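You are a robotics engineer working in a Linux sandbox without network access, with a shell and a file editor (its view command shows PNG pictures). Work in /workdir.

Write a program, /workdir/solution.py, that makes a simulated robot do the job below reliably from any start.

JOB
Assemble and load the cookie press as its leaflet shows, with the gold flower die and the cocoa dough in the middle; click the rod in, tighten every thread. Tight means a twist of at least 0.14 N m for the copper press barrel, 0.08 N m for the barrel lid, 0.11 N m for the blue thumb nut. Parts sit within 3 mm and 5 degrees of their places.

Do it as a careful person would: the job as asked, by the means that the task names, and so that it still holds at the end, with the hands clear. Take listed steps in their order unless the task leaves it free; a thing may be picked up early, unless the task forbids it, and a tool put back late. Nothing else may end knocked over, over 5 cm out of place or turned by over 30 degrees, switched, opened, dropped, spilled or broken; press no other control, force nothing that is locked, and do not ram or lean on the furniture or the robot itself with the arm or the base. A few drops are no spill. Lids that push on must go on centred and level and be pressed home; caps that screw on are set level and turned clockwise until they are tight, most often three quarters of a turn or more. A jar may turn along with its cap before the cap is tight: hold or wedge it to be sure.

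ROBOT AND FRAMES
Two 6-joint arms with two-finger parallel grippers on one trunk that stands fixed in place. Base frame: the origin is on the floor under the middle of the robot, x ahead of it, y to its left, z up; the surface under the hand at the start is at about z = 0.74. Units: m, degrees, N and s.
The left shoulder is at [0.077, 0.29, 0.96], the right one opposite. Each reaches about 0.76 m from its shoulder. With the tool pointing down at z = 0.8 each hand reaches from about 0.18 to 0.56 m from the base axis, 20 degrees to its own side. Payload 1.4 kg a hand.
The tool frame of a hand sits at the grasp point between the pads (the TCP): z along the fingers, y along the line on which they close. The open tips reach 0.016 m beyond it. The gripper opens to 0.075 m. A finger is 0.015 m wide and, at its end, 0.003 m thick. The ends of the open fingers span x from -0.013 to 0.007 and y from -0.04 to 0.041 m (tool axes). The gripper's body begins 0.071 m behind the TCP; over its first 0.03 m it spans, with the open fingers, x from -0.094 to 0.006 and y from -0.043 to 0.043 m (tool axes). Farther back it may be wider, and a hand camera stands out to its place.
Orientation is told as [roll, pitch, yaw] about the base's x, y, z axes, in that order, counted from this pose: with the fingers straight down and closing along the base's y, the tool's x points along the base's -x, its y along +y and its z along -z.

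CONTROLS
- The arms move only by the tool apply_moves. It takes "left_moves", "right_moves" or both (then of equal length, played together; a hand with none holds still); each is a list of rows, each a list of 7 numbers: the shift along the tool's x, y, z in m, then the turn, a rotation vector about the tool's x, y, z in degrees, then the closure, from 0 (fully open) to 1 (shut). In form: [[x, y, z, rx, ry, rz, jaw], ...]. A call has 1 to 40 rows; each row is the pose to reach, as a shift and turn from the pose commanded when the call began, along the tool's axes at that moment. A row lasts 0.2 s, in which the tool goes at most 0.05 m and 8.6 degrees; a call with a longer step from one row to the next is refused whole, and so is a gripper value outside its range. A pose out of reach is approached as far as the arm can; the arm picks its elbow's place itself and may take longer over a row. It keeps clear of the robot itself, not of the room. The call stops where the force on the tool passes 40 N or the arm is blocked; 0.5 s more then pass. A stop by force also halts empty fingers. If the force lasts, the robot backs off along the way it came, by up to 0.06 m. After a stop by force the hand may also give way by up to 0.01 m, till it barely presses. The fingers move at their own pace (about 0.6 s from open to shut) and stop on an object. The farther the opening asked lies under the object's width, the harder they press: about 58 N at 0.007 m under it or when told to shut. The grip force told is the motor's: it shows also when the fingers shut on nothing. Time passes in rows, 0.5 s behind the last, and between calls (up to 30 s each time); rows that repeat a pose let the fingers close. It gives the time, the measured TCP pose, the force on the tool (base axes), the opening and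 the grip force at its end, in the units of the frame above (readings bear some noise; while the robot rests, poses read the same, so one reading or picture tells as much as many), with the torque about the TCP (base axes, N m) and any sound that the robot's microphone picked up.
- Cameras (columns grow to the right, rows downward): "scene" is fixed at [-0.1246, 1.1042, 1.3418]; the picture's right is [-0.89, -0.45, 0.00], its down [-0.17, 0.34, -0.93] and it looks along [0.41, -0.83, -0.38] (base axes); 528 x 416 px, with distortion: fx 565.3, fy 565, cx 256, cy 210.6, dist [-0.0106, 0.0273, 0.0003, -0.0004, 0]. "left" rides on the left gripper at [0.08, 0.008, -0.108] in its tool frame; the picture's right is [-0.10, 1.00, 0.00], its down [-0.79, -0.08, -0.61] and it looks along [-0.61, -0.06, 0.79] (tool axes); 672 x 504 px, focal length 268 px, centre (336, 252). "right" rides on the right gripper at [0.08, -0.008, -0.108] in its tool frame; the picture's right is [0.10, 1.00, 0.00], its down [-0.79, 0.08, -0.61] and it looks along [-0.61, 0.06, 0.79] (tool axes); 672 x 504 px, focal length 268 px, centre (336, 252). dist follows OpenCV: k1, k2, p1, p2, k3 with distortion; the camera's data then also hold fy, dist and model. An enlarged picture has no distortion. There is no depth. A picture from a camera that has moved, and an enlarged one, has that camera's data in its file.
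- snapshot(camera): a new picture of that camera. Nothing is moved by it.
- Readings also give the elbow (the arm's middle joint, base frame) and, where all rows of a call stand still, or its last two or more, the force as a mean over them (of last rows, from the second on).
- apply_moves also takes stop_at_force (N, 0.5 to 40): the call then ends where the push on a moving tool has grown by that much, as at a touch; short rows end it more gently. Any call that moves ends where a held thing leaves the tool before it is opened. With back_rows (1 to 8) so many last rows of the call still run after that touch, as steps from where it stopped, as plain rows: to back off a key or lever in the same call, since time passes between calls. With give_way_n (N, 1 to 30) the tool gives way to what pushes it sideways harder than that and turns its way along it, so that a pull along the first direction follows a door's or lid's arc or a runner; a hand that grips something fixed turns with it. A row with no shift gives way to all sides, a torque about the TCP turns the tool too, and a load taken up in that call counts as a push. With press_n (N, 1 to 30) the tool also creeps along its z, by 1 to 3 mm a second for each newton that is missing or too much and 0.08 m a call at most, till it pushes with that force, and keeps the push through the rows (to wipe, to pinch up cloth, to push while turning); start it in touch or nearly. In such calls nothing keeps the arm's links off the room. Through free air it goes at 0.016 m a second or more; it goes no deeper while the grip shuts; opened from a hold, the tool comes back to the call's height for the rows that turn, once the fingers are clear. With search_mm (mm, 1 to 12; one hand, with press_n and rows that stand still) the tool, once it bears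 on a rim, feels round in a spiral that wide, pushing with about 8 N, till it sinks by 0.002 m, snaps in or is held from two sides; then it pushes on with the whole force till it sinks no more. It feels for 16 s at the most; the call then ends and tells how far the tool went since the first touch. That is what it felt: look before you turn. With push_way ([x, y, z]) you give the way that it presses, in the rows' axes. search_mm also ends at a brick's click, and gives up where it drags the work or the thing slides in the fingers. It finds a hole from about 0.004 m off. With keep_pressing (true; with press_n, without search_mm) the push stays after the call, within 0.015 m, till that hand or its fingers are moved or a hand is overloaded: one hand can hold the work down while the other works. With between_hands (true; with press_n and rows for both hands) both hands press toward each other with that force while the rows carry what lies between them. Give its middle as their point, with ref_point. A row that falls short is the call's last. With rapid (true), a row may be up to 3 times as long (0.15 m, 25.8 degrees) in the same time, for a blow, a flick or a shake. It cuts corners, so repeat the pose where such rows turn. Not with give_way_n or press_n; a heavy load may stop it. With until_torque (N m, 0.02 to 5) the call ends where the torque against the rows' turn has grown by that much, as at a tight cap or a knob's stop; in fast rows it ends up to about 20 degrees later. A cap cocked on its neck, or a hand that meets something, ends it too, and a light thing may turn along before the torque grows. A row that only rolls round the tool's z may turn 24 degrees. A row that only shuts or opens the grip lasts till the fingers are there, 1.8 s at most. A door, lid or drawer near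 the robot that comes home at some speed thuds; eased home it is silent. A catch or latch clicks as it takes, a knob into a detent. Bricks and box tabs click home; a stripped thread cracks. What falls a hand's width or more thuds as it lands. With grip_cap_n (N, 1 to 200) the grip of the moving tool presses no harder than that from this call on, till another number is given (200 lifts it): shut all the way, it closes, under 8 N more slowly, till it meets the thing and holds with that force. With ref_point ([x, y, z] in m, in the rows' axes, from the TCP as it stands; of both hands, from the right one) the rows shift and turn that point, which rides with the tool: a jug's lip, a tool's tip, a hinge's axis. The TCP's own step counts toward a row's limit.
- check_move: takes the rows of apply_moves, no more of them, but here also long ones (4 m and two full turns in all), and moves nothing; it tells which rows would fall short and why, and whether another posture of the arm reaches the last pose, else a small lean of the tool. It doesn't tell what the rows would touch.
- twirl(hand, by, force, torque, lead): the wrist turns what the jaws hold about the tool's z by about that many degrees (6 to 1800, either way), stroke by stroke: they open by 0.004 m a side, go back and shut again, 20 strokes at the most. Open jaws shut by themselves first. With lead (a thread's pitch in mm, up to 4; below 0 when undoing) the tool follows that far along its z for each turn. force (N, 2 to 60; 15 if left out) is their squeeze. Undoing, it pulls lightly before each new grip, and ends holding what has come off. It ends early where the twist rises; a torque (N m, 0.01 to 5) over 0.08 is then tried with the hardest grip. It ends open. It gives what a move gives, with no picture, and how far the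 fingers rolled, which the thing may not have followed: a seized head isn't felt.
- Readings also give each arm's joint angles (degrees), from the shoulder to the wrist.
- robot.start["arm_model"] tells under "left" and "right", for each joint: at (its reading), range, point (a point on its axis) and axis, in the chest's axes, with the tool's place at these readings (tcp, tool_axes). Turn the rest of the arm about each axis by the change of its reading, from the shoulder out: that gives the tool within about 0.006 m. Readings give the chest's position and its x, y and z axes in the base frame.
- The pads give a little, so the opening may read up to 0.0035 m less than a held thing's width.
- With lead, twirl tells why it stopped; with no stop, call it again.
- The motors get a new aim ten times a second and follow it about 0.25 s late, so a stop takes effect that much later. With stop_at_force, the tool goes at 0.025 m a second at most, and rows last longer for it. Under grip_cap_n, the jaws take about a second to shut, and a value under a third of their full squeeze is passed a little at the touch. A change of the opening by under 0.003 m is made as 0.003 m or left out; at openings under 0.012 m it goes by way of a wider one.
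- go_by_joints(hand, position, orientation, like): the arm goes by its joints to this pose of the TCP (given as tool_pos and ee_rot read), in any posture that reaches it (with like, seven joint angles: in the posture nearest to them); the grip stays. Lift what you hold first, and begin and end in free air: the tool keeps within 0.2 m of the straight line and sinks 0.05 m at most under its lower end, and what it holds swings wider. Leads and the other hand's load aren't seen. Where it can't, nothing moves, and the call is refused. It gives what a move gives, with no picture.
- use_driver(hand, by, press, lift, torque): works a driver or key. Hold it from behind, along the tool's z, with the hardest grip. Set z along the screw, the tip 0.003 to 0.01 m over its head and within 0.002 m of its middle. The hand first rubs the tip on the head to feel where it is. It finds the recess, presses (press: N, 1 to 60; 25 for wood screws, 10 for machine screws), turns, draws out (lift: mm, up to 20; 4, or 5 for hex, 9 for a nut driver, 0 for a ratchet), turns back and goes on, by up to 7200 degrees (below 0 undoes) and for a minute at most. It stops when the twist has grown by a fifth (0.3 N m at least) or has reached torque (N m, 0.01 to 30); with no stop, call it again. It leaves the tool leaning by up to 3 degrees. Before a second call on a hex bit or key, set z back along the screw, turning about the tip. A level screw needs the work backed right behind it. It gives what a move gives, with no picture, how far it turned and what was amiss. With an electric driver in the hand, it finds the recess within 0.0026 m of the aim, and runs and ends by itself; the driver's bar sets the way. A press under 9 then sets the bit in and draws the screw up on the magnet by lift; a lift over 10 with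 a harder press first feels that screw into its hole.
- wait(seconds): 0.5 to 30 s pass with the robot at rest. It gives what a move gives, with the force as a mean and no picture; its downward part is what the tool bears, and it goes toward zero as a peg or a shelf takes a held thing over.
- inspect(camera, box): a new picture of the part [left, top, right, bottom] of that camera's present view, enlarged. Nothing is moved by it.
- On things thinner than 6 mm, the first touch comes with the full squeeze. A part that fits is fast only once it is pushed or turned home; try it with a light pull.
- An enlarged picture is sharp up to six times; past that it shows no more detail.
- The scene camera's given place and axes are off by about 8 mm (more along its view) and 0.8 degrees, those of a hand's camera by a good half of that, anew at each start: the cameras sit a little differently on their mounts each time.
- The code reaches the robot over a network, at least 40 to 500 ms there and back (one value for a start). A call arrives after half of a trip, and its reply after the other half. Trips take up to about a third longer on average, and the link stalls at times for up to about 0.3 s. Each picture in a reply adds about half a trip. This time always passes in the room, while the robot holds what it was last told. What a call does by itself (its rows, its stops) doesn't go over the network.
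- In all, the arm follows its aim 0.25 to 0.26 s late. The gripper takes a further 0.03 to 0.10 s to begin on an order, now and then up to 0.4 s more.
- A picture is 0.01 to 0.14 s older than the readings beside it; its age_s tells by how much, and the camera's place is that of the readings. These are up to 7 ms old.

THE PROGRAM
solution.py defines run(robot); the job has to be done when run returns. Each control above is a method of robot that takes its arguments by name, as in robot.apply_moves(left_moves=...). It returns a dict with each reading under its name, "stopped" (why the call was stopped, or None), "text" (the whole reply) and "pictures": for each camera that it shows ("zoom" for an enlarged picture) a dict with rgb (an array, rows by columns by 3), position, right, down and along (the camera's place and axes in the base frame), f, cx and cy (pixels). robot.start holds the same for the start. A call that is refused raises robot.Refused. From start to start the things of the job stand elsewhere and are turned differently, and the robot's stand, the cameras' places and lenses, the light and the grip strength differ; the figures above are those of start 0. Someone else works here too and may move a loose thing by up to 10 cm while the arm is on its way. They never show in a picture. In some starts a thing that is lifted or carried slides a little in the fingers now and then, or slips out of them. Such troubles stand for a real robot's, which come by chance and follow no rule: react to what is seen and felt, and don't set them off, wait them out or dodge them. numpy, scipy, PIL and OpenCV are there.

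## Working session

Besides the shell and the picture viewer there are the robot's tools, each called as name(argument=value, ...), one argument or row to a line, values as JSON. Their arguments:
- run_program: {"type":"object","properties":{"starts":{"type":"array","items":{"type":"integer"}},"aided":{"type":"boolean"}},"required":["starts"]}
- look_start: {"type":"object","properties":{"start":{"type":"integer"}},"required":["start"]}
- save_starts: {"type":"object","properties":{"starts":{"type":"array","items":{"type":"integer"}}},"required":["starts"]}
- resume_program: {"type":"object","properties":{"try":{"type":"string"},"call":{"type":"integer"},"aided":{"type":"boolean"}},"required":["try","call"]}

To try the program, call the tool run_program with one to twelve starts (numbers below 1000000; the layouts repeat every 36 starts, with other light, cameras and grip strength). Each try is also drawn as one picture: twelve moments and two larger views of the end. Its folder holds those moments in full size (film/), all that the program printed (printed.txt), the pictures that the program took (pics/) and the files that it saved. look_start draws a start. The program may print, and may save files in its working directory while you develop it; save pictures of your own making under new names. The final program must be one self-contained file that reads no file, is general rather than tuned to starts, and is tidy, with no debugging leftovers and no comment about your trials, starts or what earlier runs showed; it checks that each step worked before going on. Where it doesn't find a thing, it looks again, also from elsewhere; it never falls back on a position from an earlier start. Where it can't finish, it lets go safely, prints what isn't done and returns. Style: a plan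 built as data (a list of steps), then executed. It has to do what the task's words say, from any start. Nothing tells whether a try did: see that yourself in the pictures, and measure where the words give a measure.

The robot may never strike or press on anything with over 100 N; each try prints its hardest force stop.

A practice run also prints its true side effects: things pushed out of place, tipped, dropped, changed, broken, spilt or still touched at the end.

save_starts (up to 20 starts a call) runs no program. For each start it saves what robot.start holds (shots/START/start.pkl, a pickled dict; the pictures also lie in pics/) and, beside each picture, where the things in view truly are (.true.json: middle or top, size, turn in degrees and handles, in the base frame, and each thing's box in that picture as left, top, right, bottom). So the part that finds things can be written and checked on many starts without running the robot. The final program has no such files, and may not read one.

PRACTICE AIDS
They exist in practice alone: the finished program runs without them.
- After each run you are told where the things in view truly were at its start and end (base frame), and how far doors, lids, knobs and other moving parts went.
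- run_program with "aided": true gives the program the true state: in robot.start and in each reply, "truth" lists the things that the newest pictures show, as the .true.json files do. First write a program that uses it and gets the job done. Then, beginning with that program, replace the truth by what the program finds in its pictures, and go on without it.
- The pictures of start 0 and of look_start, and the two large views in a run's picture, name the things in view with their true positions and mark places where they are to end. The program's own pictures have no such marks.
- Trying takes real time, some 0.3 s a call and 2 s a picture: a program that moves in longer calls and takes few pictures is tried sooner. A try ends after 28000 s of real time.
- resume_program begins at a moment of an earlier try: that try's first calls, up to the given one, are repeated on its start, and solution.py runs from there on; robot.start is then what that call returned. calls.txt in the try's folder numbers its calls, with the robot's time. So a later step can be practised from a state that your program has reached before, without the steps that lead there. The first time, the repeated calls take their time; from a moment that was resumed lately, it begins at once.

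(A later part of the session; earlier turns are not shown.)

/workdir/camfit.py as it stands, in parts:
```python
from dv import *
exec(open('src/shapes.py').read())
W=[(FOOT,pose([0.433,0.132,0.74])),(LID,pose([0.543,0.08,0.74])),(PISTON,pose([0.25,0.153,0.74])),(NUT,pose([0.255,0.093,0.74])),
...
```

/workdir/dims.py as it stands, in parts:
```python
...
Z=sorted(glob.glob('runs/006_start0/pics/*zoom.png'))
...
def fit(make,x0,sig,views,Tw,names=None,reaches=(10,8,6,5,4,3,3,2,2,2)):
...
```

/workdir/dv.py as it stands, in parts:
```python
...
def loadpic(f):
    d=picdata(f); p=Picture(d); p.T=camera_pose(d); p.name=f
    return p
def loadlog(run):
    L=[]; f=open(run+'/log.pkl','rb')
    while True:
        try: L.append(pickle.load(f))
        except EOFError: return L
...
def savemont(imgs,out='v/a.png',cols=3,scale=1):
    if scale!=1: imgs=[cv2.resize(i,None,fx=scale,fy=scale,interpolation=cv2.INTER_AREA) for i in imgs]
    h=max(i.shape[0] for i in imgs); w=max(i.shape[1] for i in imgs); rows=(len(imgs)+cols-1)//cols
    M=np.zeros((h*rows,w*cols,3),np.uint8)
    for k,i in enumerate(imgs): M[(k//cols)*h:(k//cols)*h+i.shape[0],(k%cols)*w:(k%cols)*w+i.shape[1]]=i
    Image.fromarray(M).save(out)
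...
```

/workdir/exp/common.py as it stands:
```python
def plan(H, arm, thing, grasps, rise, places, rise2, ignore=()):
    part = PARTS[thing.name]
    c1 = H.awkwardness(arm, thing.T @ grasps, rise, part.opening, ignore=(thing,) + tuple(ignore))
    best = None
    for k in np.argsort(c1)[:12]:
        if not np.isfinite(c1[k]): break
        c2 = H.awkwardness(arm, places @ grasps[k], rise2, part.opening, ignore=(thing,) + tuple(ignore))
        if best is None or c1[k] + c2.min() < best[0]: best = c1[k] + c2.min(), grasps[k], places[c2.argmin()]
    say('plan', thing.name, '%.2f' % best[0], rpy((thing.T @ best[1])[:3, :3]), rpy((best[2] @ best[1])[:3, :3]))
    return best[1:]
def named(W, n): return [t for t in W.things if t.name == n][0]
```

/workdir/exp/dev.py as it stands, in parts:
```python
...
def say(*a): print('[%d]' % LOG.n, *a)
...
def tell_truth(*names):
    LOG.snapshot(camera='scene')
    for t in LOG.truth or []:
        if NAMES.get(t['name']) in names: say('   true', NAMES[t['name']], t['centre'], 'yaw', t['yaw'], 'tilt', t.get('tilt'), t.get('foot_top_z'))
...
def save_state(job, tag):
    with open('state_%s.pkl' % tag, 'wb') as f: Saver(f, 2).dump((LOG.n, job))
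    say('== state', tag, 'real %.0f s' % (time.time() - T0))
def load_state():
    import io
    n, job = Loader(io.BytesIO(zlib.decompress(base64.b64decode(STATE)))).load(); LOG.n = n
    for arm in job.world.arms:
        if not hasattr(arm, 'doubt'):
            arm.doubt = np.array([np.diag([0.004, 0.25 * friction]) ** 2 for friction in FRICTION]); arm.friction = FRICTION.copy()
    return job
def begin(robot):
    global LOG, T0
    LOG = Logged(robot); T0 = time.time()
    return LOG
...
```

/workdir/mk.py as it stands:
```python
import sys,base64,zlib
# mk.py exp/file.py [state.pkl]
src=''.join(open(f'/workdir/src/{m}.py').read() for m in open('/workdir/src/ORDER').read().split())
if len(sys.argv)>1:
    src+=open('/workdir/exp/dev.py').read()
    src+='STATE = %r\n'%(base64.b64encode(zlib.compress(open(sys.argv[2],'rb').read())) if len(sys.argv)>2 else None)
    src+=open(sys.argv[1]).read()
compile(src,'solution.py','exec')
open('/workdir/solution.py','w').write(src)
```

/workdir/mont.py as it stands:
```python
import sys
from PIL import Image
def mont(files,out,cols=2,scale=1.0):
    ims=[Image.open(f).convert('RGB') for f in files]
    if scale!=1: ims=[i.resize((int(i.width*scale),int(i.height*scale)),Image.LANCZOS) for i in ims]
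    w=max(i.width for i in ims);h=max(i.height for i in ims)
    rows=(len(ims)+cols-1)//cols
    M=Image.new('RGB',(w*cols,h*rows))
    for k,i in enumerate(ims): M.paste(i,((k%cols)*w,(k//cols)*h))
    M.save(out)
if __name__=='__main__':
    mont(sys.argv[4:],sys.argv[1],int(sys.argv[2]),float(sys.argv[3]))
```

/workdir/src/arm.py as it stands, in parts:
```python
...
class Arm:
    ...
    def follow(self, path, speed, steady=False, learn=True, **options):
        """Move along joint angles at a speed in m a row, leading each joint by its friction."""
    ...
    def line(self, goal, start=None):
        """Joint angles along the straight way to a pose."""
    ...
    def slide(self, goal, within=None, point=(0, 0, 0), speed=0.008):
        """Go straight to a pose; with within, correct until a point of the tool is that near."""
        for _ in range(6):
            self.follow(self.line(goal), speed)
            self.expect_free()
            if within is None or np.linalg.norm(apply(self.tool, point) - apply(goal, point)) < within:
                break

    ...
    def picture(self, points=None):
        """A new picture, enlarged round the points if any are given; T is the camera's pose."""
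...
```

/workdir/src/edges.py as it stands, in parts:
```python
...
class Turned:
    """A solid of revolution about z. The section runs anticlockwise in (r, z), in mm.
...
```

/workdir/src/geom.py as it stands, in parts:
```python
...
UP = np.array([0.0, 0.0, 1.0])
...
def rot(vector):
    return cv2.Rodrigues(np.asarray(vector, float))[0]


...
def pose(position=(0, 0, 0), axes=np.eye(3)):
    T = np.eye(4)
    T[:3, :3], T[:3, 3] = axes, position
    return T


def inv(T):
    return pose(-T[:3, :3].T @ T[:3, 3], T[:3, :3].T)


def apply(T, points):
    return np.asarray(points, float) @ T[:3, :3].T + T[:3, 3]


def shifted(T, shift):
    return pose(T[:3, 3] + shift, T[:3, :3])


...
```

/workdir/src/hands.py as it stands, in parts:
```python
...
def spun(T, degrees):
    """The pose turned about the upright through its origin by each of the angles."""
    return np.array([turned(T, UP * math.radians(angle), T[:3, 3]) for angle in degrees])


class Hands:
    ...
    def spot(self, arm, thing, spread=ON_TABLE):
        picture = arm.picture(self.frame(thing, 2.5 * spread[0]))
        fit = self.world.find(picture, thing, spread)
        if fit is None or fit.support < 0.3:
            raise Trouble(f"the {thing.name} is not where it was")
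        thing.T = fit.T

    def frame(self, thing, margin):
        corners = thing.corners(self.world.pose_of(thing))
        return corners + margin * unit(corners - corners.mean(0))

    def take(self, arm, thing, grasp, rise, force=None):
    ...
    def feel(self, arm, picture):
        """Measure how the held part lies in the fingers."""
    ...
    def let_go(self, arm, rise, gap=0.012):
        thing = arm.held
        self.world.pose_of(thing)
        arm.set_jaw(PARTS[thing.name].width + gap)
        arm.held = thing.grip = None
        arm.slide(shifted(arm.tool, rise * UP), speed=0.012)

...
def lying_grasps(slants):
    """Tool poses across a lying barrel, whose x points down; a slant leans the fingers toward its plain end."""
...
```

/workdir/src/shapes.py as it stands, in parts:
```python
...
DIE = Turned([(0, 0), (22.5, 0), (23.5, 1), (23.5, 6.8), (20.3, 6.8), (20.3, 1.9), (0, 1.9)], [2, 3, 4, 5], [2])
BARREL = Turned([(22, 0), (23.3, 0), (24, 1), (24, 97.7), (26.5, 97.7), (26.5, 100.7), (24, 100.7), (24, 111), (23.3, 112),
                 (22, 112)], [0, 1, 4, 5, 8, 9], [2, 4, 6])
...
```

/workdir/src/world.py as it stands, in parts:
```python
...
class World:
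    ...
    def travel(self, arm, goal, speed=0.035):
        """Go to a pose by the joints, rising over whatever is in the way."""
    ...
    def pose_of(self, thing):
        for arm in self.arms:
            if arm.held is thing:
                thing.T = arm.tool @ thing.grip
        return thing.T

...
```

View /workdir/v/a.png

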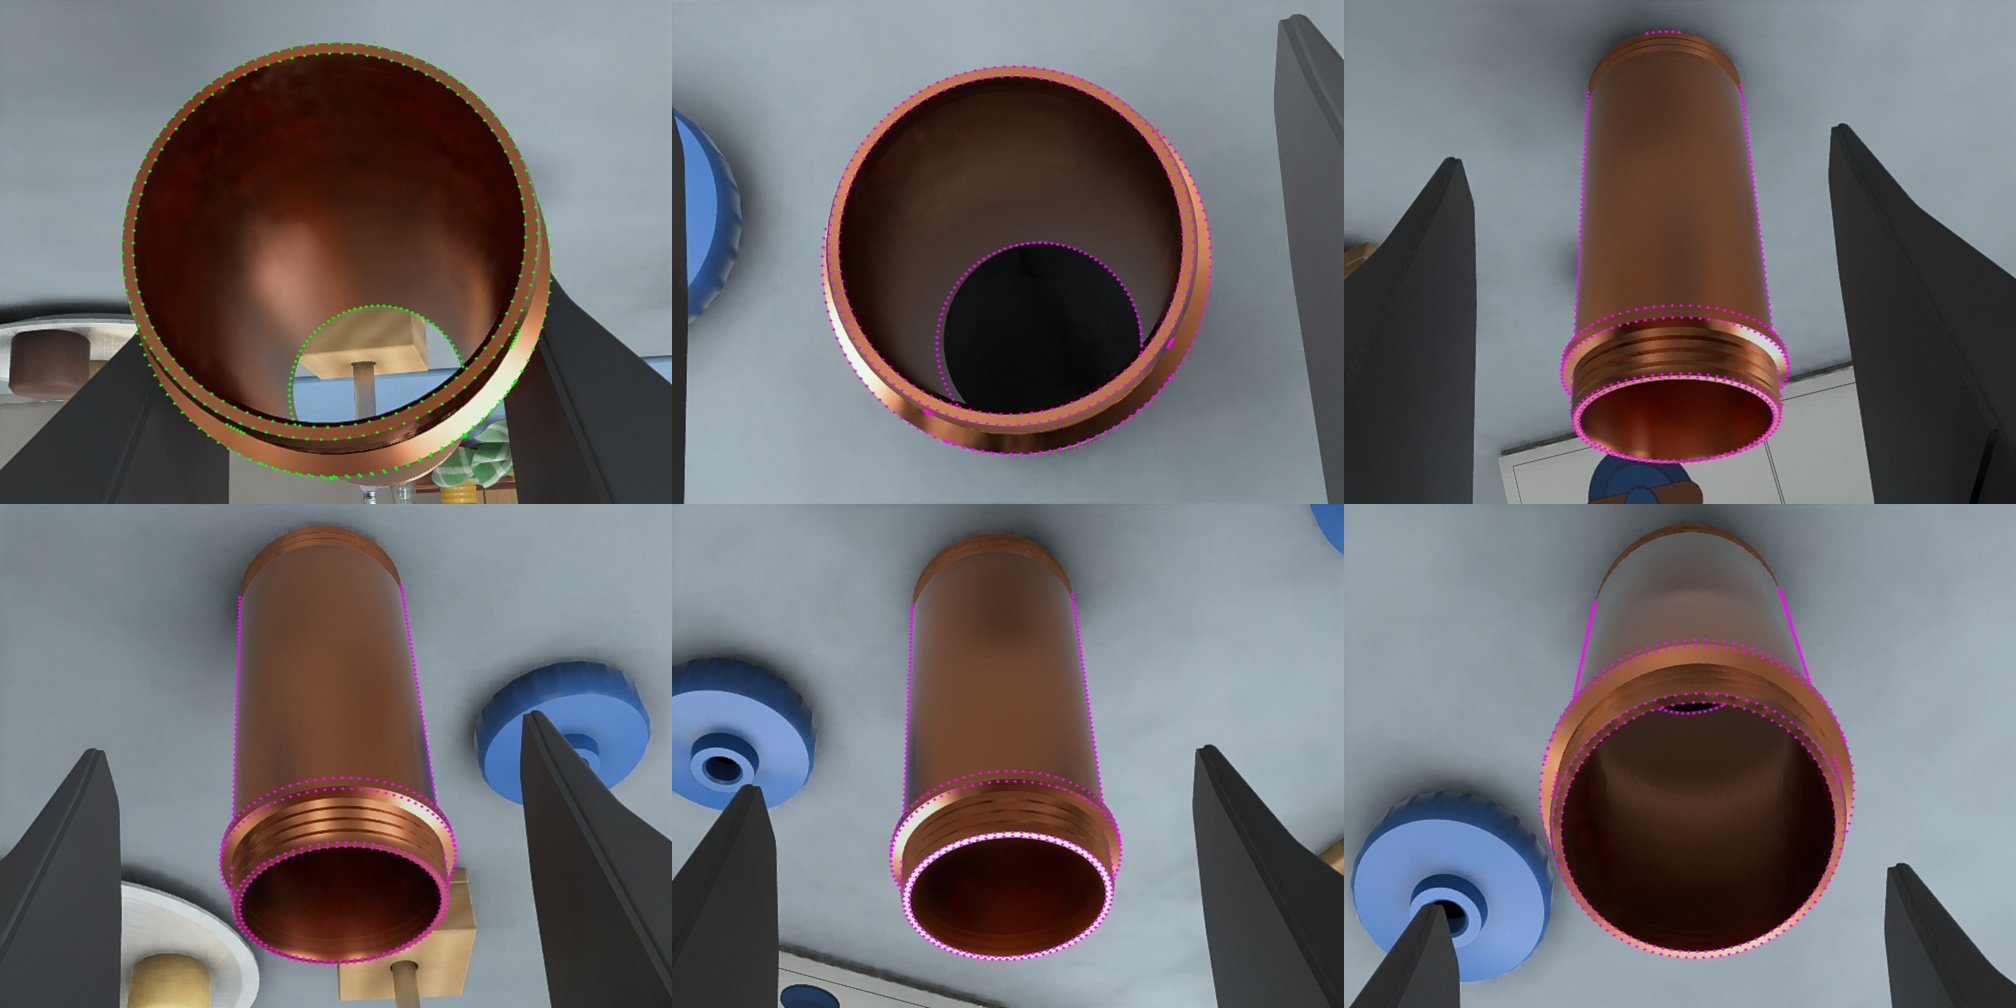

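```bash
cd /workdir && cat > t11.py <<'E'
from dv import *
L=loadlog(sys.argv[1])
for n,name,kw,r in L:
    if name in('note','start') or n<int(sys.argv[2]) or n>int(sys.argv[3]): continue
    s=sys.argv[4] if len(sys.argv)>4 else 'left'
    if s+'_width' in r: print(n,name,{k:v for k,v in kw.items() if 'moves' not in k},len(kw.get(s+'_moves',[])),np.array(r[s+'_tool_pos'])*1000,r[s+'_ee_rot'],r[s+'_width'],r[s+'_grasp_force'],r[s+'_ft_force'],r[s+'_torque'],r['stopped'],[l for l in r['text'].split('\n') if ':' not in l[:25] or 'sound' in l])
E
python3 t11.py runs/016_start0 128 140; cat dims.py; ls runs/016_start0/pics runs/012_start0/pics
```

```text
128 apply_moves {} 12 [461.3 123.  886.1] [1.2, -1.4, 22.6] 0.064 0.0 [0.3, -0.3, 0.6] [0.04, 0.02, 0.01] None ["left joints allow a turn about the tool's z of: [170.0, -70.0]"]
130 apply_moves {} 7 [455.1 128.7 855.8] [2.0, 0.0, 22.4] 0.064 0.0 [1.6, -1.6, 0.4] [0.04, 0.0, 0.03] None ["left joints allow a turn about the tool's z of: [160.0, -70.0]"]
131 apply_moves {} 2 [454.4 127.  855. ] [1.8, 0.3, 22.1] 0.064 0.0 [-1.1, 0.9, 0.1] [0.03, -0.02, 0.05] None ["left joints allow a turn about the tool's z of: [160.0, -70.0]"]
132 apply_moves {} 2 [455.1 128.1 854.9] [1.9, 0.3, 22.3] 0.064 0.0 [-4.0, 0.5, -0.3] [-0.02, -0.02, 0.02] None ["left joints allow a turn about the tool's z of: [160.0, -70.0]"]
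133 apply_moves {} 2 [459.4 126.  858.8] [1.1, -0.6, 22.3] 0.064 0.0 [1.1, -0.8, -0.6] [-0.02, 0.04, -0.02] None ["left joints allow a turn about the tool's z of: [160.0, -70.0]"]
134 apply_moves {} 2 [458.1 126.  857.3] [1.3, -0.3, 22.2] 0.064 0.1 [0.2, -0.4, 0.2] [0.0, 0.0, -0.03] None ["left joints allow a turn about the tool's z of: [160.0, -70.0]"]
135 apply_moves {} 2 [455.6 128.3 854.1] [2.1, 0.5, 22.5] 0.064 0.0 [-3.4, 1.6, -0.6] [-0.03, -0.02, 0.01] None ["left joints allow a turn about the tool's z of: [160.0, -70.0]"]
136 apply_moves {'grip_cap_n': 200} 2 [455.7 128.2 854.1] [2.1, 0.4, 22.4] 0.0503 57.5 [-1.8, 1.2, 0.3] [-0.01, 0.02, -0.03] None ["left joints allow a turn about the tool's z of: [160.0, -70.0]"]
137 apply_moves {} 10 [457.5 128.3 895.3] [2.1, 0.4, 22.5] 0.0503 58.0 [-2.0, 1.1, -1.9] [0.01, 0.0, 0.04] None ["left joints allow a turn about the tool's z of: [160.0, -70.0]"]
138 apply_moves {} 16 [396.1 163.7 936.1] [1.3, -1.6, 1.4] 0.0 32.2 [0.3, -0.5, -0.4] [0.0, -0.02, -0.04] stopped in row 8 (left hand): the held thing left the tool; the commanded pose is now the measured one ["left joints allow a turn about the tool's z of: [140.0, -100.0]", 'stopped in row 8 (left hand): the held thing left the tool; the commanded pose is now the measured one']
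from dv import *
Z=sorted(glob.glob('runs/006_start0/pics/*zoom.png'))
def gsearch(pic,shape,T,rng=130):
    best=(-1,)
    gx=cv2.Sobel(pic.smooth,cv2.CV_32F,1,0)/8; gy=cv2.Sobel(pic.smooth,cv2.CV_32F,0,1)/8
    k=(gx**2+gy**2).sum(-1); mag=np.sqrt(k); 
    c2=((gx**2-gy**2).sum(-1))/(k+16); s2=(2*(gx*gy).sum(-1))/(k+16)
    c2=cv2.GaussianBlur(c2,(0,0),1.5); s2=cv2.GaussianBlur(s2,(0,0),1.5)
    for sc in np.arange(0.92,1.09,0.01):
        T2=pose(T[:3,3]*sc,T[:3,:3]); o,P,t,g=visible_edges(pic,[(shape,T2)]); px,n=edge_pixels(pic,[T2],o,P,t)
        acc=np.zeros((2*rng+1,2*rng+1),np.float32)
        C=np.pad(c2,rng+2);S=np.pad(s2,rng+2)
        for (x,y),(a,b) in zip(np.rint(px).astype(int),n):
            acc+=C[y+2:y+2*rng+3,x+2:x+2*rng+3]*(a*a-b*b)+S[y+2:y+2*rng+3,x+2:x+2*rng+3]*(2*a*b)
        acc/=len(px); j,i=np.unravel_index(acc.argmax(),acc.shape)
        if acc.max()>best[0]: best=(acc.max(),T2,np.array([i-rng,j-rng]))
    s,T2,d=best; c=T2[:3,3]; r2=pic.rays(pic.project(c)+d)
    return turned(T2,swing(c,r2),np.zeros(3))
def fit(make,x0,sig,views,Tw,names=None,reaches=(10,8,6,5,4,3,3,2,2,2)):
    pics=[loadpic(Z[v]) for v in views]; x0=np.array(x0,float); x=x0.copy(); sig=np.array(sig,float)
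    Ts=[]
    for p in pics:
        T=inv(p.T)@Tw
        for k in range(2): T=gsearch(p,make(x),T,130 if k==0 else 20)
        Ts.append(T)
    R0=[T[:3,:3] for T in Ts]
    nv=len(pics); nx=len(x)
    for reach in reaches:
        H=np.zeros((nx+6*nv,)*2); b=np.zeros(nx+6*nv); res=[]
        for v,(p,T) in enumerate(zip(pics,Ts)):
            sh=make(x); eye=inv(T)[:3,3]; sp=3*T[2,3]/p.f
            P,t,g=sh.outline(eye,sp); keep=p.shows(p.project(apply(T,P)))&~sh.hides(P,eye)
            o=np.zeros(keep.sum(),int); px,n=edge_pixels(p,[T],o,P[keep],t[keep]); off,w=nearest_edges(p,px,n,reach)
            w=w/(1+(off/(0.3*reach))**2); J=np.zeros((len(px),nx+6*nv))
            for k in range(nx):
                x2=x.copy(); x2[k]+=1e-5; P2=make(x2).outline(eye,sp)[0]
                if len(P2)!=len(P): x2[k]-=2e-5; P2=2*P-make(x2).outline(eye,sp)[0]
                J[:,k]=((p.project(apply(T,P2[keep]))-px)*n).sum(1)/1e-5
            for k in range(6):
                e=np.zeros(6); e[k]=1e-6; J[:,nx+6*v+k]=((p.project(apply(T@pose(e[:3],rot(e[3:])),P[keep]))-px)*n).sum(1)/1e-6
            H+=J.T@(w[:,None]*J)/4; b+=J.T@(w*off)/4
            i=nx+6*v+3; H[i:i+3,i:i+3]+=np.eye(3)/0.05**2; b[i:i+3]-=rotvec(R0[v].T@T[:3,:3])/0.05**2
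            res.append({int(k):(round(float(np.average(np.abs(off[g[keep]==k]),weights=w[g[keep]==k]+1e-9)),1),round(float(w[g[keep]==k].mean()),1)) for k in np.unique(g[keep])})
        H[:nx,:nx]+=np.diag(1/sig**2); b[:nx]-=(x-x0)/sig**2
        d=np.linalg.solve(H,b); x+=d[:nx]
        Ts=[T@pose(d[nx+6*v:nx+6*v+3],rot(d[nx+6*v+3:nx+6*v+6])) for v,T in enumerate(Ts)]
    print('x',x,'\n sd',np.sqrt(np.diag(np.linalg.inv(H))[:nx]))
    for r,T,p in zip(res,Ts,pics): print('  ',r,'dist ratio %.3f'%(np.linalg.norm(T[:3,3])/np.linalg.norm((inv(p.T)@Tw)[:3,3])))
    return [draw(p,[(make(x),T)]) for p,T in zip(pics,Ts)]
if __name__=='__main__':
    im=[]
    foot=lambda x:Turned([(39,0),(x[0],0),(x[0],x[1]),(x[2],x[3]),(x[2],x[4]),(x[5],x[4]),(x[5],x[6]),(x[7],x[6]),(x[7],x[6]-2)],[1,2,3,4,5,7],[2,3])
    im+=fit(foot,[40,2.5,27.5,17,33,24.5,15,20.5],[.001,1,1,2,1,1,3,1],[0,1,2],pose([0.433,0.132,0.74]))[:2]
    die=lambda x:Turned([(0,0),(x[0],0),(x[0],x[1]),(x[2],x[1]),(x[2],x[3]),(0,x[3])],[1,2,3,4],[1])
    im+=fit(die,[23.5,7,20.5,2],[.001,1,1,1],[3,4,5],pose([0.393,0.33,0.76]))[1:2]
    pis=lambda x:Turned([(0,0),(x[0],0),(x[0],x[1]),(x[2],x[1]),(x[2],x[3]),(x[4],x[3]),(x[5],x[6]),(x[5],10),(0,10)],[1,2,3,4,5,6],[1,3])
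    im+=fit(pis,[20.5,10,9,26,6.3,5.3,25],[.001,1,1,1,1,1,1],[9,10],pose([0.25,0.153,0.74]))
    lid=lambda x:Turned([(25,0),(x[0],0),(x[0],x[7]),(x[8],x[1]),(x[2],x[1]),(x[2],x[3]),(x[4],x[3]),(x[5],x[6]),(x[5],12),(25,12)],[1,3,4,5,6,7],[1,4])
    im+=fit(lid,[28.2,15,10,22,6.3,5.5,21,14,27.5],[.001,1,1,1,1,1,1,1,1],[20,22],pose([0.543,0.08,0.74]))[:1]
    savemont(im,'v/a.png',3)
runs/012_start0/pics:
080_scene.json
080_scene.png
082_zoom.json
082_zoom.png
094_zoom.json
094_zoom.png
101_zoom.json
101_zoom.png
105_zoom.json
105_zoom.png
106_scene.json
106_scene.png
109_scene.json
109_scene.png
112_scene.json
112_scene.png
113_zoom.json
113_zoom.png
115_zoom.json
115_zoom.png
118_zoom.json
118_zoom.png
128_zoom.json
128_zoom.png
130_zoom.json
130_zoom.png
135_scene.json
135_scene.png
138_scene.json
138_scene.png
141_scene.json
141_scene.png
142_zoom.json
142_zoom.png
144_zoom.json
144_zoom.png
147_zoom.json
147_zoom.png
149_zoom.json
149_zoom.png

runs/016_start0/pics:
116_zoom.json
116_zoom.png
118_zoom.json
118_zoom.png
120_zoom.json
120_zoom.png
131_zoom.json
131_zoom.png
135_zoom.json
135_zoom.png
147_scene.json
147_scene.png
148_zoom.json
148_zoom.png
150_zoom.json
150_zoom.png
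153_zoom.json
153_zoom.png
155_zoom.json
155_zoom.png
157_zoom.json
157_zoom.png
```

```bash
cd /workdir && cat > t12.py <<'E'
from dv import *
L=loadlog(sys.argv[1])
for n,name,kw,r in L:
    if name=='note' and kw=='send' and int(sys.argv[2])<=n<=int(sys.argv[3]):
        d=np.degrees
        print(n,len(r['aims']),'lag0',d(r['aim0']-r['q0']),'daim',d(r['aims'][-1]-r['aim0']),'dq',d(r['q1']-r['q0']),'lag1',d(r['aims'][-1]-r['q1']))
E
python3 t12.py runs/016_start0 96 137; python3 mont.py v/a.png 2 1 runs/016_start0/fit_095.jpg runs/016_start0/fit_097.jpg runs/016_start0/pics/153_zoom.png runs/016_start0/pics/150_zoom.png
```

```text
96 2 lag0 [-0.1   0.98 -0.29  0.07 -0.27 -0.18] daim [ 0.01  1.53 -2.04  2.31 -0.44 -1.25] dq [ 0.02  1.58 -1.47  1.88 -0.22 -0.98] lag1 [-0.11  0.93 -0.86  0.5  -0.49 -0.45]
98 10 lag0 [-0.07  1.01 -1.06  0.7  -0.47 -0.45] daim [ 0.03  4.68  3.87 -8.37 -0.16 -0.11] dq [ 0.    4.73  2.62 -7.32 -0.36 -0.49] lag1 [-0.05  0.96  0.19 -0.34 -0.27 -0.08]
99 2 lag0 [-0.05  0.96  0.19 -0.34 -0.27 -0.08] daim [ 0.02  0.02 -0.92 -0.19  0.45  0.7 ] dq [ 0.03  0.3  -0.42 -0.11  0.01  0.24] lag1 [-0.06  0.68 -0.31 -0.43  0.16  0.38]
100 2 lag0 [-0.06  0.68 -0.31 -0.43  0.16  0.38] daim [-0.01 -1.66  0.86 -0.07  0.03 -0.01] dq [-0.01 -0.1   0.3  -0.56  0.02  0.21] lag1 [-0.06 -0.88  0.25  0.07  0.17  0.15]
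101 2 lag0 [-0.06 -0.88  0.25  0.07  0.17  0.15] daim [ 0.   -0.15 -0.01  0.65  0.03 -0.54] dq [ 0.07 -0.46  0.65  0.39  0.06 -0.29] lag1 [-0.12 -0.58 -0.41  0.33  0.14 -0.09]
102 2 lag0 [-0.12 -0.58 -0.41  0.33  0.14 -0.09] daim [-0.06  1.81 -0.69 -0.   -0.44  0.56] dq [-0.08  0.18 -0.1  -0.15 -0.01  0.37] lag1 [-0.1   1.05 -1.    0.48 -0.29  0.1 ]
103 2 lag0 [-0.1   1.05 -1.    0.48 -0.29  0.1 ] daim [ 0.02  0.04 -0.23  0.   -0.03 -0.58] dq [-0.02  0.6  -0.88  0.37 -0.08 -0.55] lag1 [-0.06  0.5  -0.35  0.11 -0.24  0.07]
105 13 lag0 [-0.05  0.23  0.19 -0.35 -0.22  0.12] daim [ 0.   -6.52 -4.77 10.14  0.    0.  ] dq [-0.06 -4.85 -4.13 10.04  0.01 -0.05] lag1 [ 0.02 -1.44 -0.46 -0.26 -0.23  0.17]
108 47 lag0 [-0.   -1.35 -0.7   0.05 -0.24  0.11] daim [  1.77  -1.77  19.83 -11.29 -11.25 169.39] dq [  1.56  -2.28  19.59 -11.84 -10.15 169.3 ] lag1 [ 0.21 -0.85 -0.46  0.6  -1.34  0.21]
110 6 lag0 [ 0.22 -1.04 -0.15  0.45 -1.32  0.29] daim [-0.56  4.97 -0.88 -2.85  0.25  0.23] dq [-0.26  3.27 -0.41 -2.27 -0.05  0.25] lag1 [-0.09  0.66 -0.62 -0.13 -1.02  0.27]
111 2 lag0 [-0.09  0.66 -0.62 -0.13 -1.02  0.27] daim [ 0.61  0.03  0.85 -0.11 -0.02  0.02] dq [ 0.34  0.07  0.19 -0.42 -0.02  0.21] lag1 [ 0.18  0.63  0.03  0.18 -1.03  0.08]
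112 2 lag0 [ 0.18  0.63  0.03  0.18 -1.03  0.08] daim [-0.55 -0.02  0.02  0.51 -0.02 -0.42] dq [-0.33  0.27 -0.15  0.78 -0.04 -0.49] lag1 [-0.04  0.34  0.2  -0.1  -1.01  0.14]
113 2 lag0 [-0.04  0.34  0.2  -0.1  -1.01  0.14] daim [ 0.48 -1.66  0.07 -0.53  0.02  0.52] dq [ 0.28 -0.42  0.65 -0.92  0.04  0.56] lag1 [ 0.16 -0.9  -0.38  0.29 -1.03  0.1 ]
114 2 lag0 [ 0.16 -0.9  -0.38  0.29 -1.03  0.1 ] daim [-0.44  1.7  -0.82  0.39 -0.02 -0.43] dq [-0.22  0.18 -0.73  0.45  0.   -0.15] lag1 [-0.06  0.61 -0.47  0.22 -1.06 -0.19]
115 2 lag0 [-0.06  0.61 -0.47  0.22 -1.06 -0.19] daim [ 0.41 -1.65  0.73 -0.29 -0.03 -0.04] dq [ 0.23  0.01  0.45 -0.48 -0.    0.04] lag1 [ 0.12 -1.04 -0.19  0.41 -1.09 -0.27]
116 3 lag0 [ 0.12 -1.04 -0.19  0.41 -1.09 -0.27] daim [ 0.    2.16  0.01 -0.8  -0.    0.  ] dq [-0.02  0.47  0.04 -0.29 -0.09 -0.12] lag1 [ 0.14  0.65 -0.22 -0.1  -1.   -0.14]
117 3 lag0 [ 0.14  0.65 -0.22 -0.1  -1.   -0.14] daim [ 0.02  0.49 -0.48 -0.48  0.52  0.48] dq [ 0.07  0.26 -0.52  0.34 -0.01  0.26] lag1 [ 0.1   0.87 -0.18 -0.93 -0.47  0.09]
119 10 lag0 [ 0.15  0.87 -0.23 -0.29 -0.45  0.03] daim [  0.   -10.36  -2.66  11.34  -0.     0.  ] dq [-0.03 -8.8  -2.35 11.04 -0.01  0.06] lag1 [ 0.18 -0.69 -0.54  0.01 -0.44 -0.03]
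122 33 lag0 [ 0.2  -0.84 -0.39  0.   -0.39  0.05] daim [ 21.18 -20.08  21.25 -21.67  50.36 -76.81] dq [ 20.98 -20.1   20.41 -21.24  49.51 -76.59] lag1 [ 0.4  -0.82  0.45 -0.43  0.46 -0.18]
124 19 lag0 [ 0.34 -0.66  0.21 -0.12  0.45 -0.21] daim [ -7.74   7.02 -17.67  19.8  -14.33 -66.53] dq [ -7.23   5.52 -16.66  19.25 -13.58 -66.39] lag1 [-0.17  0.85 -0.79  0.43 -0.3  -0.34]
126 36 lag0 [-0.18  0.91 -1.01  0.66 -0.34 -0.29] daim [ 14.57   1.37  -5.87   6.84  28.   133.15] dq [ 14.09   2.12  -7.24   7.71  27.06 132.28] lag1 [ 0.3   0.16  0.36 -0.2   0.6   0.58]
128 12 lag0 [ 0.27  0.14  0.36 -0.09  0.58  0.51] daim [-11.57  16.76 -25.66  13.61 -14.6  -30.75] dq [-11.07  15.96 -25.46  13.6  -13.65 -29.8 ] lag1 [-0.23  0.94  0.17 -0.07 -0.37 -0.45]
130 7 lag0 [-0.28  1.02  0.02  0.07 -0.35 -0.52] daim [-0.42  0.56  6.07 -5.23 -0.51 -0.58] dq [-0.56  0.6   6.08 -5.06 -0.33 -0.78] lag1 [-0.14  0.97  0.01 -0.1  -0.52 -0.33]
131 2 lag0 [-0.14  0.97  0.01 -0.1  -0.52 -0.33] daim [ 0.39  0.16 -1.05  0.27 -0.18 -0.04] dq [ 0.12  0.16 -0.06 -0.02 -0.35 -0.18] lag1 [ 0.13  0.97 -0.99  0.19 -0.36 -0.18]
132 2 lag0 [ 0.13  0.97 -0.99  0.19 -0.36 -0.18] daim [-0.41  0.03 -0.29  0.03  0.55  0.45] dq [-0.15  0.14 -0.22  0.15  0.07  0.06] lag1 [-0.13  0.86 -1.06  0.06  0.11  0.22]
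133 2 lag0 [-0.13  0.86 -1.06  0.06  0.11  0.22] daim [ 0.37 -1.64 -0.14 -0.26  0.    0.03] dq [ 0.07 -0.27 -0.58 -0.35  0.01  0.06] lag1 [ 0.17 -0.51 -0.62  0.15  0.11  0.18]
134 2 lag0 [ 0.17 -0.51 -0.62  0.15  0.11  0.18] daim [-0.02  1.67  0.7   0.3  -0.01  0.  ] dq [ 0.04  0.16  0.11  0.08 -0.05 -0.06] lag1 [ 0.12  1.   -0.03  0.37  0.15  0.24]
135 2 lag0 [ 0.12  1.   -0.03  0.37  0.15  0.24] daim [-0.34  0.01  0.02  0.05  0.01 -0.  ] dq [-0.16  0.58 -0.15  0.7   0.05  0.14] lag1 [-0.06  0.43  0.13 -0.28  0.11  0.1 ]
137 10 lag0 [-0.1   0.47  0.07 -0.19  0.04  0.16] daim [ 0.   -0.34 -9.73  9.97 -0.    0.  ] dq [-0.09 -0.4  -8.68  9.08 -0.    0.01] lag1 [-0.01  0.53 -0.98  0.71  0.04  0.16]
```

View /workdir/v/a.png

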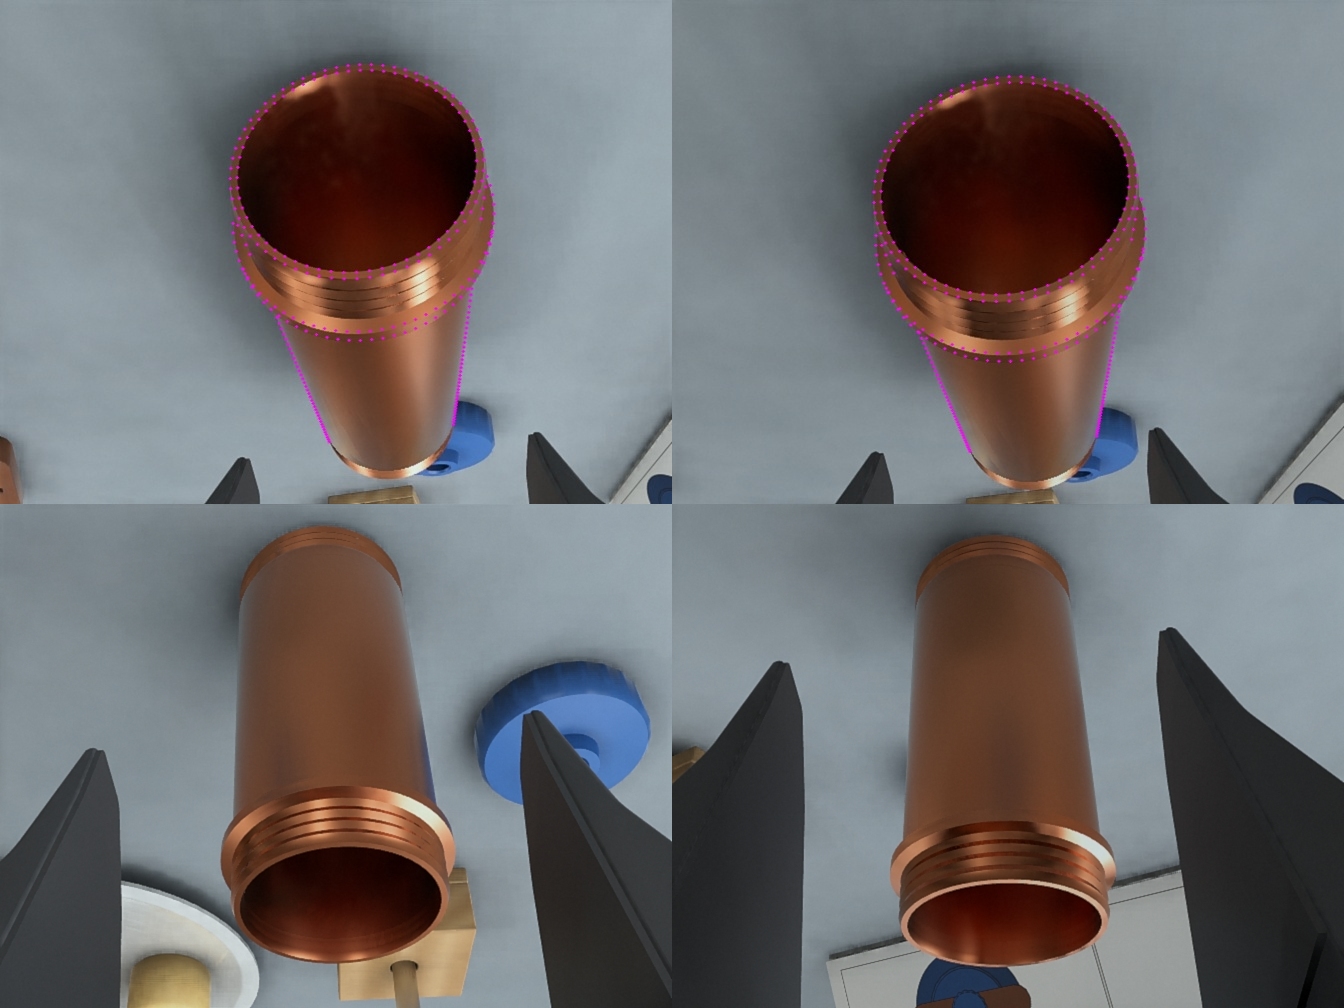

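```bash
cd /workdir && python3 - <<'E'
s=open('dims.py').read()
a=s.index('def fit(make'); b=s.index("if __name__")
t=s[a:b].replace("def fit(make,x0,sig,views,Tw,","def fit(make,x0,sig,pics,Ts,").replace("pics=[loadpic(Z[v]) for v in views]; ","")
i=t.index("    Ts=[]"); j=t.index("    R0=")
t=t[:i]+"    T00=list(Ts)\n"+t[j:]
t=t.replace("for r,T,p in zip(res,Ts,pics): print('  ',r,'dist ratio %.3f'%(np.linalg.norm(T[:3,3])/np.linalg.norm((inv(p.T)@Tw)[:3,3])))","for r,T,p,T0 in zip(res,Ts,pics,T00): print('  ',r,'dist ratio %.3f'%(np.linalg.norm(T[:3,3])/np.linalg.norm(T0[:3,3])))")
open('dims3.py','w').write("from dv import *\n"+t+'''
def found(run,name):
    """pictures and poses of the finds of a run"""
    L=loadlog(run); ns=[n for n,nm,kw,r in L if nm=='inspect' or (nm=='snapshot' and kw['camera']!='scene')]
    files=sorted([f for f in glob.glob(run+'/pics/*.png') if 'scene' not in f and '/000_' not in f],key=lambda f:int(os.path.basename(f).split('_')[0]))
    files=files[-len(ns):]; out={}
    for n,nm,kw,r in L:
        if nm=='note' and kw=='find' and r['name']==name and r['T'] is not None: out[r['n']]=(files[ns.index(r['n'])],inv(r['C'])@r['T'])
    return out
''')
E
cat > t13.py <<'E'
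from dims3 import *
F=found('runs/016_start0','barrel'); print({k:v[0] for k,v in F.items()})
ks=[97,106,121,123,125,127,129]
bar=lambda x:Turned([(x[0],0),(x[1]-0.5,0),(x[1],0.5),(x[1],9),(x[2],9.2),(x[2],x[3]-2.5),(26.5,x[3]),(x[4],x[5]),(x[4],x[7]),(x[6],112),(x[0],112)],[0,2,6,7,9,10],[4,7])
im=fit(bar,[22,23.7,24,99.5,23.8,102,23.4,111.5],[.5,.5,.5,2,.5,2,.5,.5],[loadpic(F[k][0]) for k in ks],[F[k][1] for k in ks],reaches=(4,4,3,3,2,2,2))
savemont(im[:1]+im[2:],'v/a.png',3)
E
python3 t13.py
```

```text
{95: 'runs/016_start0/pics/118_zoom.png', 97: 'runs/016_start0/pics/120_zoom.png', 106: 'runs/016_start0/pics/131_zoom.png', 109: 'runs/016_start0/pics/135_zoom.png', 121: 'runs/016_start0/pics/148_zoom.png', 123: 'runs/016_start0/pics/150_zoom.png', 125: 'runs/016_start0/pics/153_zoom.png', 127: 'runs/016_start0/pics/155_zoom.png', 129: 'runs/016_start0/pics/157_zoom.png'}
x [ 21.92  23.68  23.96  99.93  23.96 100.93  23.33 111.5 ] 
 sd [0.02 0.08 0.03 0.05 0.02 0.06 0.02 0.5 ]
   {2: (0.2, 0.8), 6: (0.1, 0.9), 7: (0.1, 0.8), 9: (0.2, 0.7), 10: (0.2, 0.9), 104: (0.2, 0.7), 107: (0.3, 0.7)} dist ratio 0.999
   {0: (0.4, 0.4), 2: (0.6, 0.4), 6: (0.2, 0.8), 7: (0.3, 0.8), 9: (0.2, 0.8), 10: (0.2, 0.8), 107: (0.1, 0.9)} dist ratio 1.000
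   {0: (0.4, 0.4), 2: (0.5, 0.6), 6: (0.4, 0.6), 7: (0.3, 0.8), 9: (0.2, 0.8), 10: (0.1, 0.9), 107: (0.2, 0.9)} dist ratio 0.999
   {2: (0.2, 0.8), 6: (0.2, 0.8), 7: (0.1, 0.9), 9: (0.2, 0.8), 10: (0.2, 0.8), 104: (0.2, 0.8), 107: (0.2, 0.8)} dist ratio 0.999
   {2: (0.3, 0.8), 6: (0.2, 0.8), 7: (0.2, 0.9), 9: (0.2, 0.8), 10: (0.1, 0.9), 104: (0.1, 0.8), 107: (0.2, 0.6)} dist ratio 0.999
   {2: (0.3, 0.7), 6: (0.2, 0.8), 7: (0.2, 0.8), 9: (0.2, 0.8), 10: (0.3, 0.8), 104: (0.1, 0.8), 107: (0.1, 0.9)} dist ratio 1.000
   {0: (1.6, 0.1), 2: (0.3, 0.7), 6: (0.2, 0.8), 7: (0.1, 0.9), 9: (0.3, 0.7), 10: (0.2, 0.9), 104: (0.2, 0.6), 107: (0.2, 0.8)} dist ratio 0.999
```

View /workdir/v/a.png

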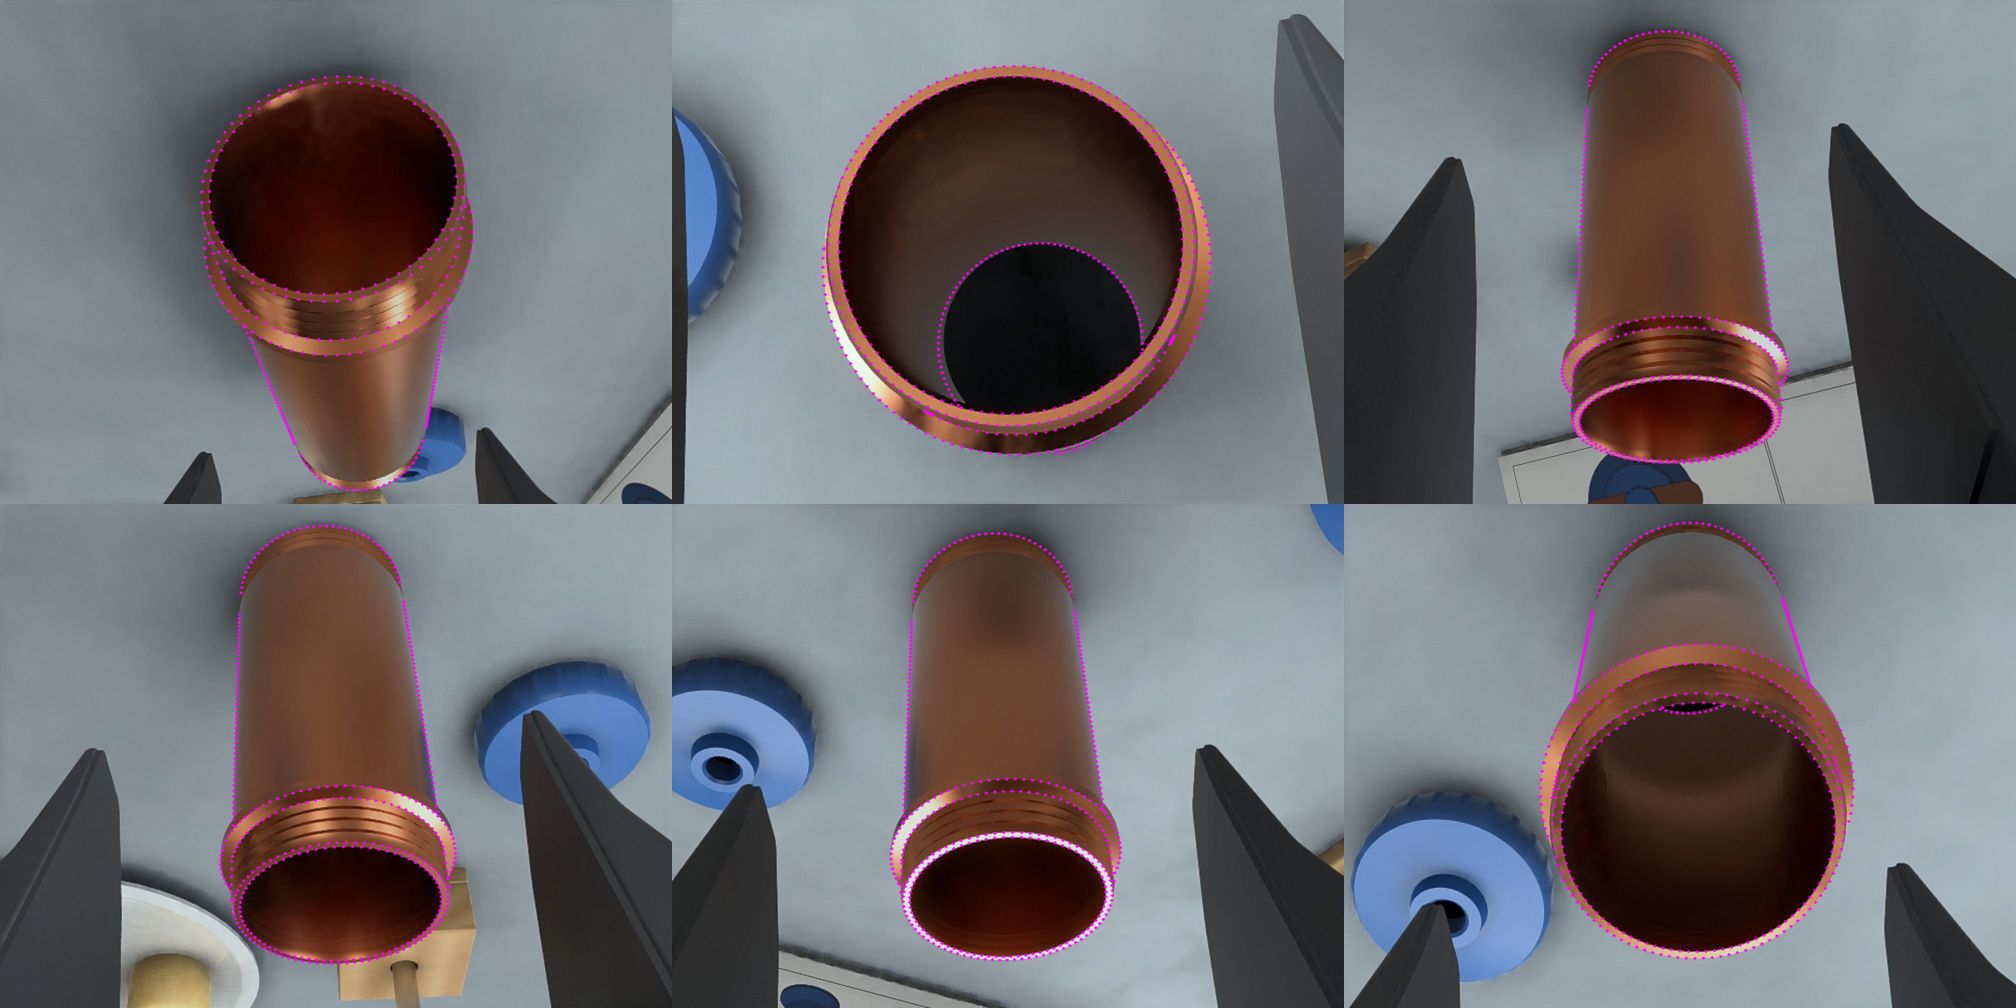

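```bash
cd /workdir && python3 - <<'E'
s=open('src/shapes.py').read()
a=s.index('BARREL ='); b=s.index('DOUGH =')
s=s[:a]+'''BARREL = Turned([(22, 0), (23.2, 0), (23.7, 0.9), (23.7, 9), (24, 9.2), (24, 97.5), (26.5, 100), (24, 101), (24, 111.3),
                 (23.3, 112), (22, 112)], [0, 2, 6, 7, 9, 10], [4, 7])
'''+s[b:]
open('src/shapes.py','w').write(s)
s=open('src/arm.py').read()
s=s.replace('''        for _ in range(6):
            self.follow(self.line(goal), speed)''','''        for attempt in range(5):
            self.follow(self.line(goal), speed)''').replace("apply(goal, point)) < within:","apply(goal, point)) < within * (1 + attempt / 4):")
open('src/arm.py','w').write(s)
E
cat exp/common.py > exp/m4.py; cat >> exp/m4.py <<'E'
def run(robot):
    robot = begin(robot); H = load_state(); W = H.world; arm = W.left
    foot = named(W, 'foot'); b = named(W, 'barrel'); die = named(W, 'die'); Y = range(0, 360, 10)
    say(die.T[:3, 3], foot.T[:3, 3])
    b.T = pose([0.529, 0.193, 0.7645], rot(UP * math.radians(89)) @ rot([0, math.radians(88.5), 0])) @ pose([0, 0, -0.056])
    G, D = plan(H, arm, b, lying_grasps(range(10, 71, 5)), 0.05, spun(shifted(foot.T, 0.028 * UP), Y), 0.03, ignore=(foot, die)); say(G[:3, 3])
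    H.take(arm, b, G, 0.05); say('width', arm.width, arm.squeeze)
    arm.slide(shifted(arm.tool, 0.06 * UP))
    side = (D @ inv(b.grip))[:3, 1]
    W.travel(arm, shifted(D, 0.025 * UP + 0.075 * side) @ inv(b.grip))
    p = arm.picture(); H.feel(arm, p); H.spot(arm, foot)
    D = pose([*foot.T[:2, 3], 0.74], D[:3, :3])
    arm.slide(shifted(D, 0.045 * UP) @ inv(b.grip))
    H.feel(arm, arm.picture(H.frame(b, 0.005)))
    arm.slide(shifted(D, 0.036 * UP) @ inv(b.grip), within=0.001, point=b.grip[:3, 3])
    arm.picture(H.frame(b, 0.005)); tell_truth('foot', 'barrel'); say(W.pose_of(b)[:3, 3] * 1000, foot.T[:3, 3] * 1000)
    save_state(H, 'over')
    for k in range(4):
        arm.follow(arm.line(shifted(D, (0.031 - 0.004 * k) * UP) @ inv(b.grip)), 0.003, learn=False)
        say(W.pose_of(b)[:3, 3] * 1000, arm.force, arm.stopped)
    tell_truth('foot', 'barrel')
    H.let_go(arm, 0.09, 0.02); tell_truth('foot', 'barrel')
    b.T = pose(apply(foot.T, [0, 0, 0.029]))
    H.spot(arm, b, np.array([.004, .004, .004, .03, .03, .01]))
    save_state(H, 'in')
E
python3 mk.py exp/m4.py runs/012_start0/state_die.pkl && echo ok
```

```text
ok
```

resume_program(
  try="012_start0",
  call=93,
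  aided=true,
)

```text
start 0: the program crashed; ended at 178 s after 0 calls; force stops 0; side effects: none; picture: runs/017_start0/film.png
truly, at the start (base frame, m): cookie press foot middle [0.433, 0.132, 0.756], turned 97.0 degrees; flower die middle [0.393, 0.33, 0.763], turned -88.0 degrees; honey dough round middle [0.402, -0.089, 0.759], turned -92.0 degrees; cocoa dough round middle [0.342, -0.051, 0.759], turned -92.0 degrees; honey dough round middle [0.34, -0.122, 0.759], turned -92.0 degrees; press piston middle [0.25, 0.153, 0.753], turned 9.0 degrees; press handle middle [0.322, 0.085, 0.746], turned 58.0 degrees; copper press barrel middle [0.524, 0.199, 0.765], turned -90.0 degrees; piston rod middle [0.506, -0.034, 0.795], turned -83.0 degrees; barrel lid middle [0.543, 0.08, 0.751], turned -148.0 degrees; blue thumb nut middle [0.255, 0.093, 0.748], turned -69.0 degrees; dough plate middle [0.362, -0.088, 0.746], turned -92.0 degrees; star die middle [0.313, 0.327, 0.763], turned -88.0 degrees; rod holder middle [0.506, -0.034, 0.756], turned -83.0 degrees; die holder middle [0.393, 0.33, 0.75], turned -88.0 degrees; ribbon die middle [0.473, 0.334, 0.763], turned -88.0 degrees
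truly, at the end (base frame, m): cookie press foot middle [0.345, 0.196, 0.756], turned 90.0 degrees; flower die middle [0.345, 0.196, 0.76], turned -130.0 degrees; honey dough round middle [0.402, -0.089, 0.759], turned -92.0 degrees; cocoa dough round middle [0.342, -0.051, 0.759], turned -92.0 degrees; honey dough round middle [0.34, -0.122, 0.759], turned -92.0 degrees; press piston middle [0.25, 0.153, 0.753], turned 9.0 degrees; press handle middle [0.322, 0.085, 0.746], turned 58.0 degrees; copper press barrel middle [0.524, 0.199, 0.765], turned -90.0 degrees; piston rod middle [0.506, -0.034, 0.795], turned -83.0 degrees; barrel lid middle [0.543, 0.08, 0.751], turned -148.0 degrees; blue thumb nut middle [0.255, 0.093, 0.748], turned -69.0 degrees; star die middle [0.313, 0.327, 0.763], turned -88.0 degrees; die holder middle [0.393, 0.33, 0.75], turned -88.0 degrees; ribbon die middle [0.473, 0.334, 0.763], turned -88.0 degrees; rod holder middle [0.506, -0.034, 0.756], turned -83.0 degrees; dough plate middle [0.362, -0.088, 0.746], turned -92.0 degrees
Traceback (most recent call last):
  File "solution.py", line 1085, in run
    foot = named(W, 'foot'); b = named(W, 'barrel'); die = named(W, 'die'); Y = range(0, 360, 10)
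                                                           ~~~~~^^^^^^^^^^
  File "solution.py", line 1082, in named
    def named(W, n): return [t for t in W.things if t.name == n][0]
                            ~~~~~~~~~~~~~~~~~~~~~~~~~~~~~~~~~~~~^^^
IndexError: list index out of range
```

```bash
cd /workdir && sed -i "s/ die = named(W, 'die');//; /say(die.T/d; s/ignore=(foot, die)/ignore=(foot,)/" exp/m4.py && python3 mk.py exp/m4.py runs/012_start0/state_die.pkl && echo ok
```

```text
ok
```

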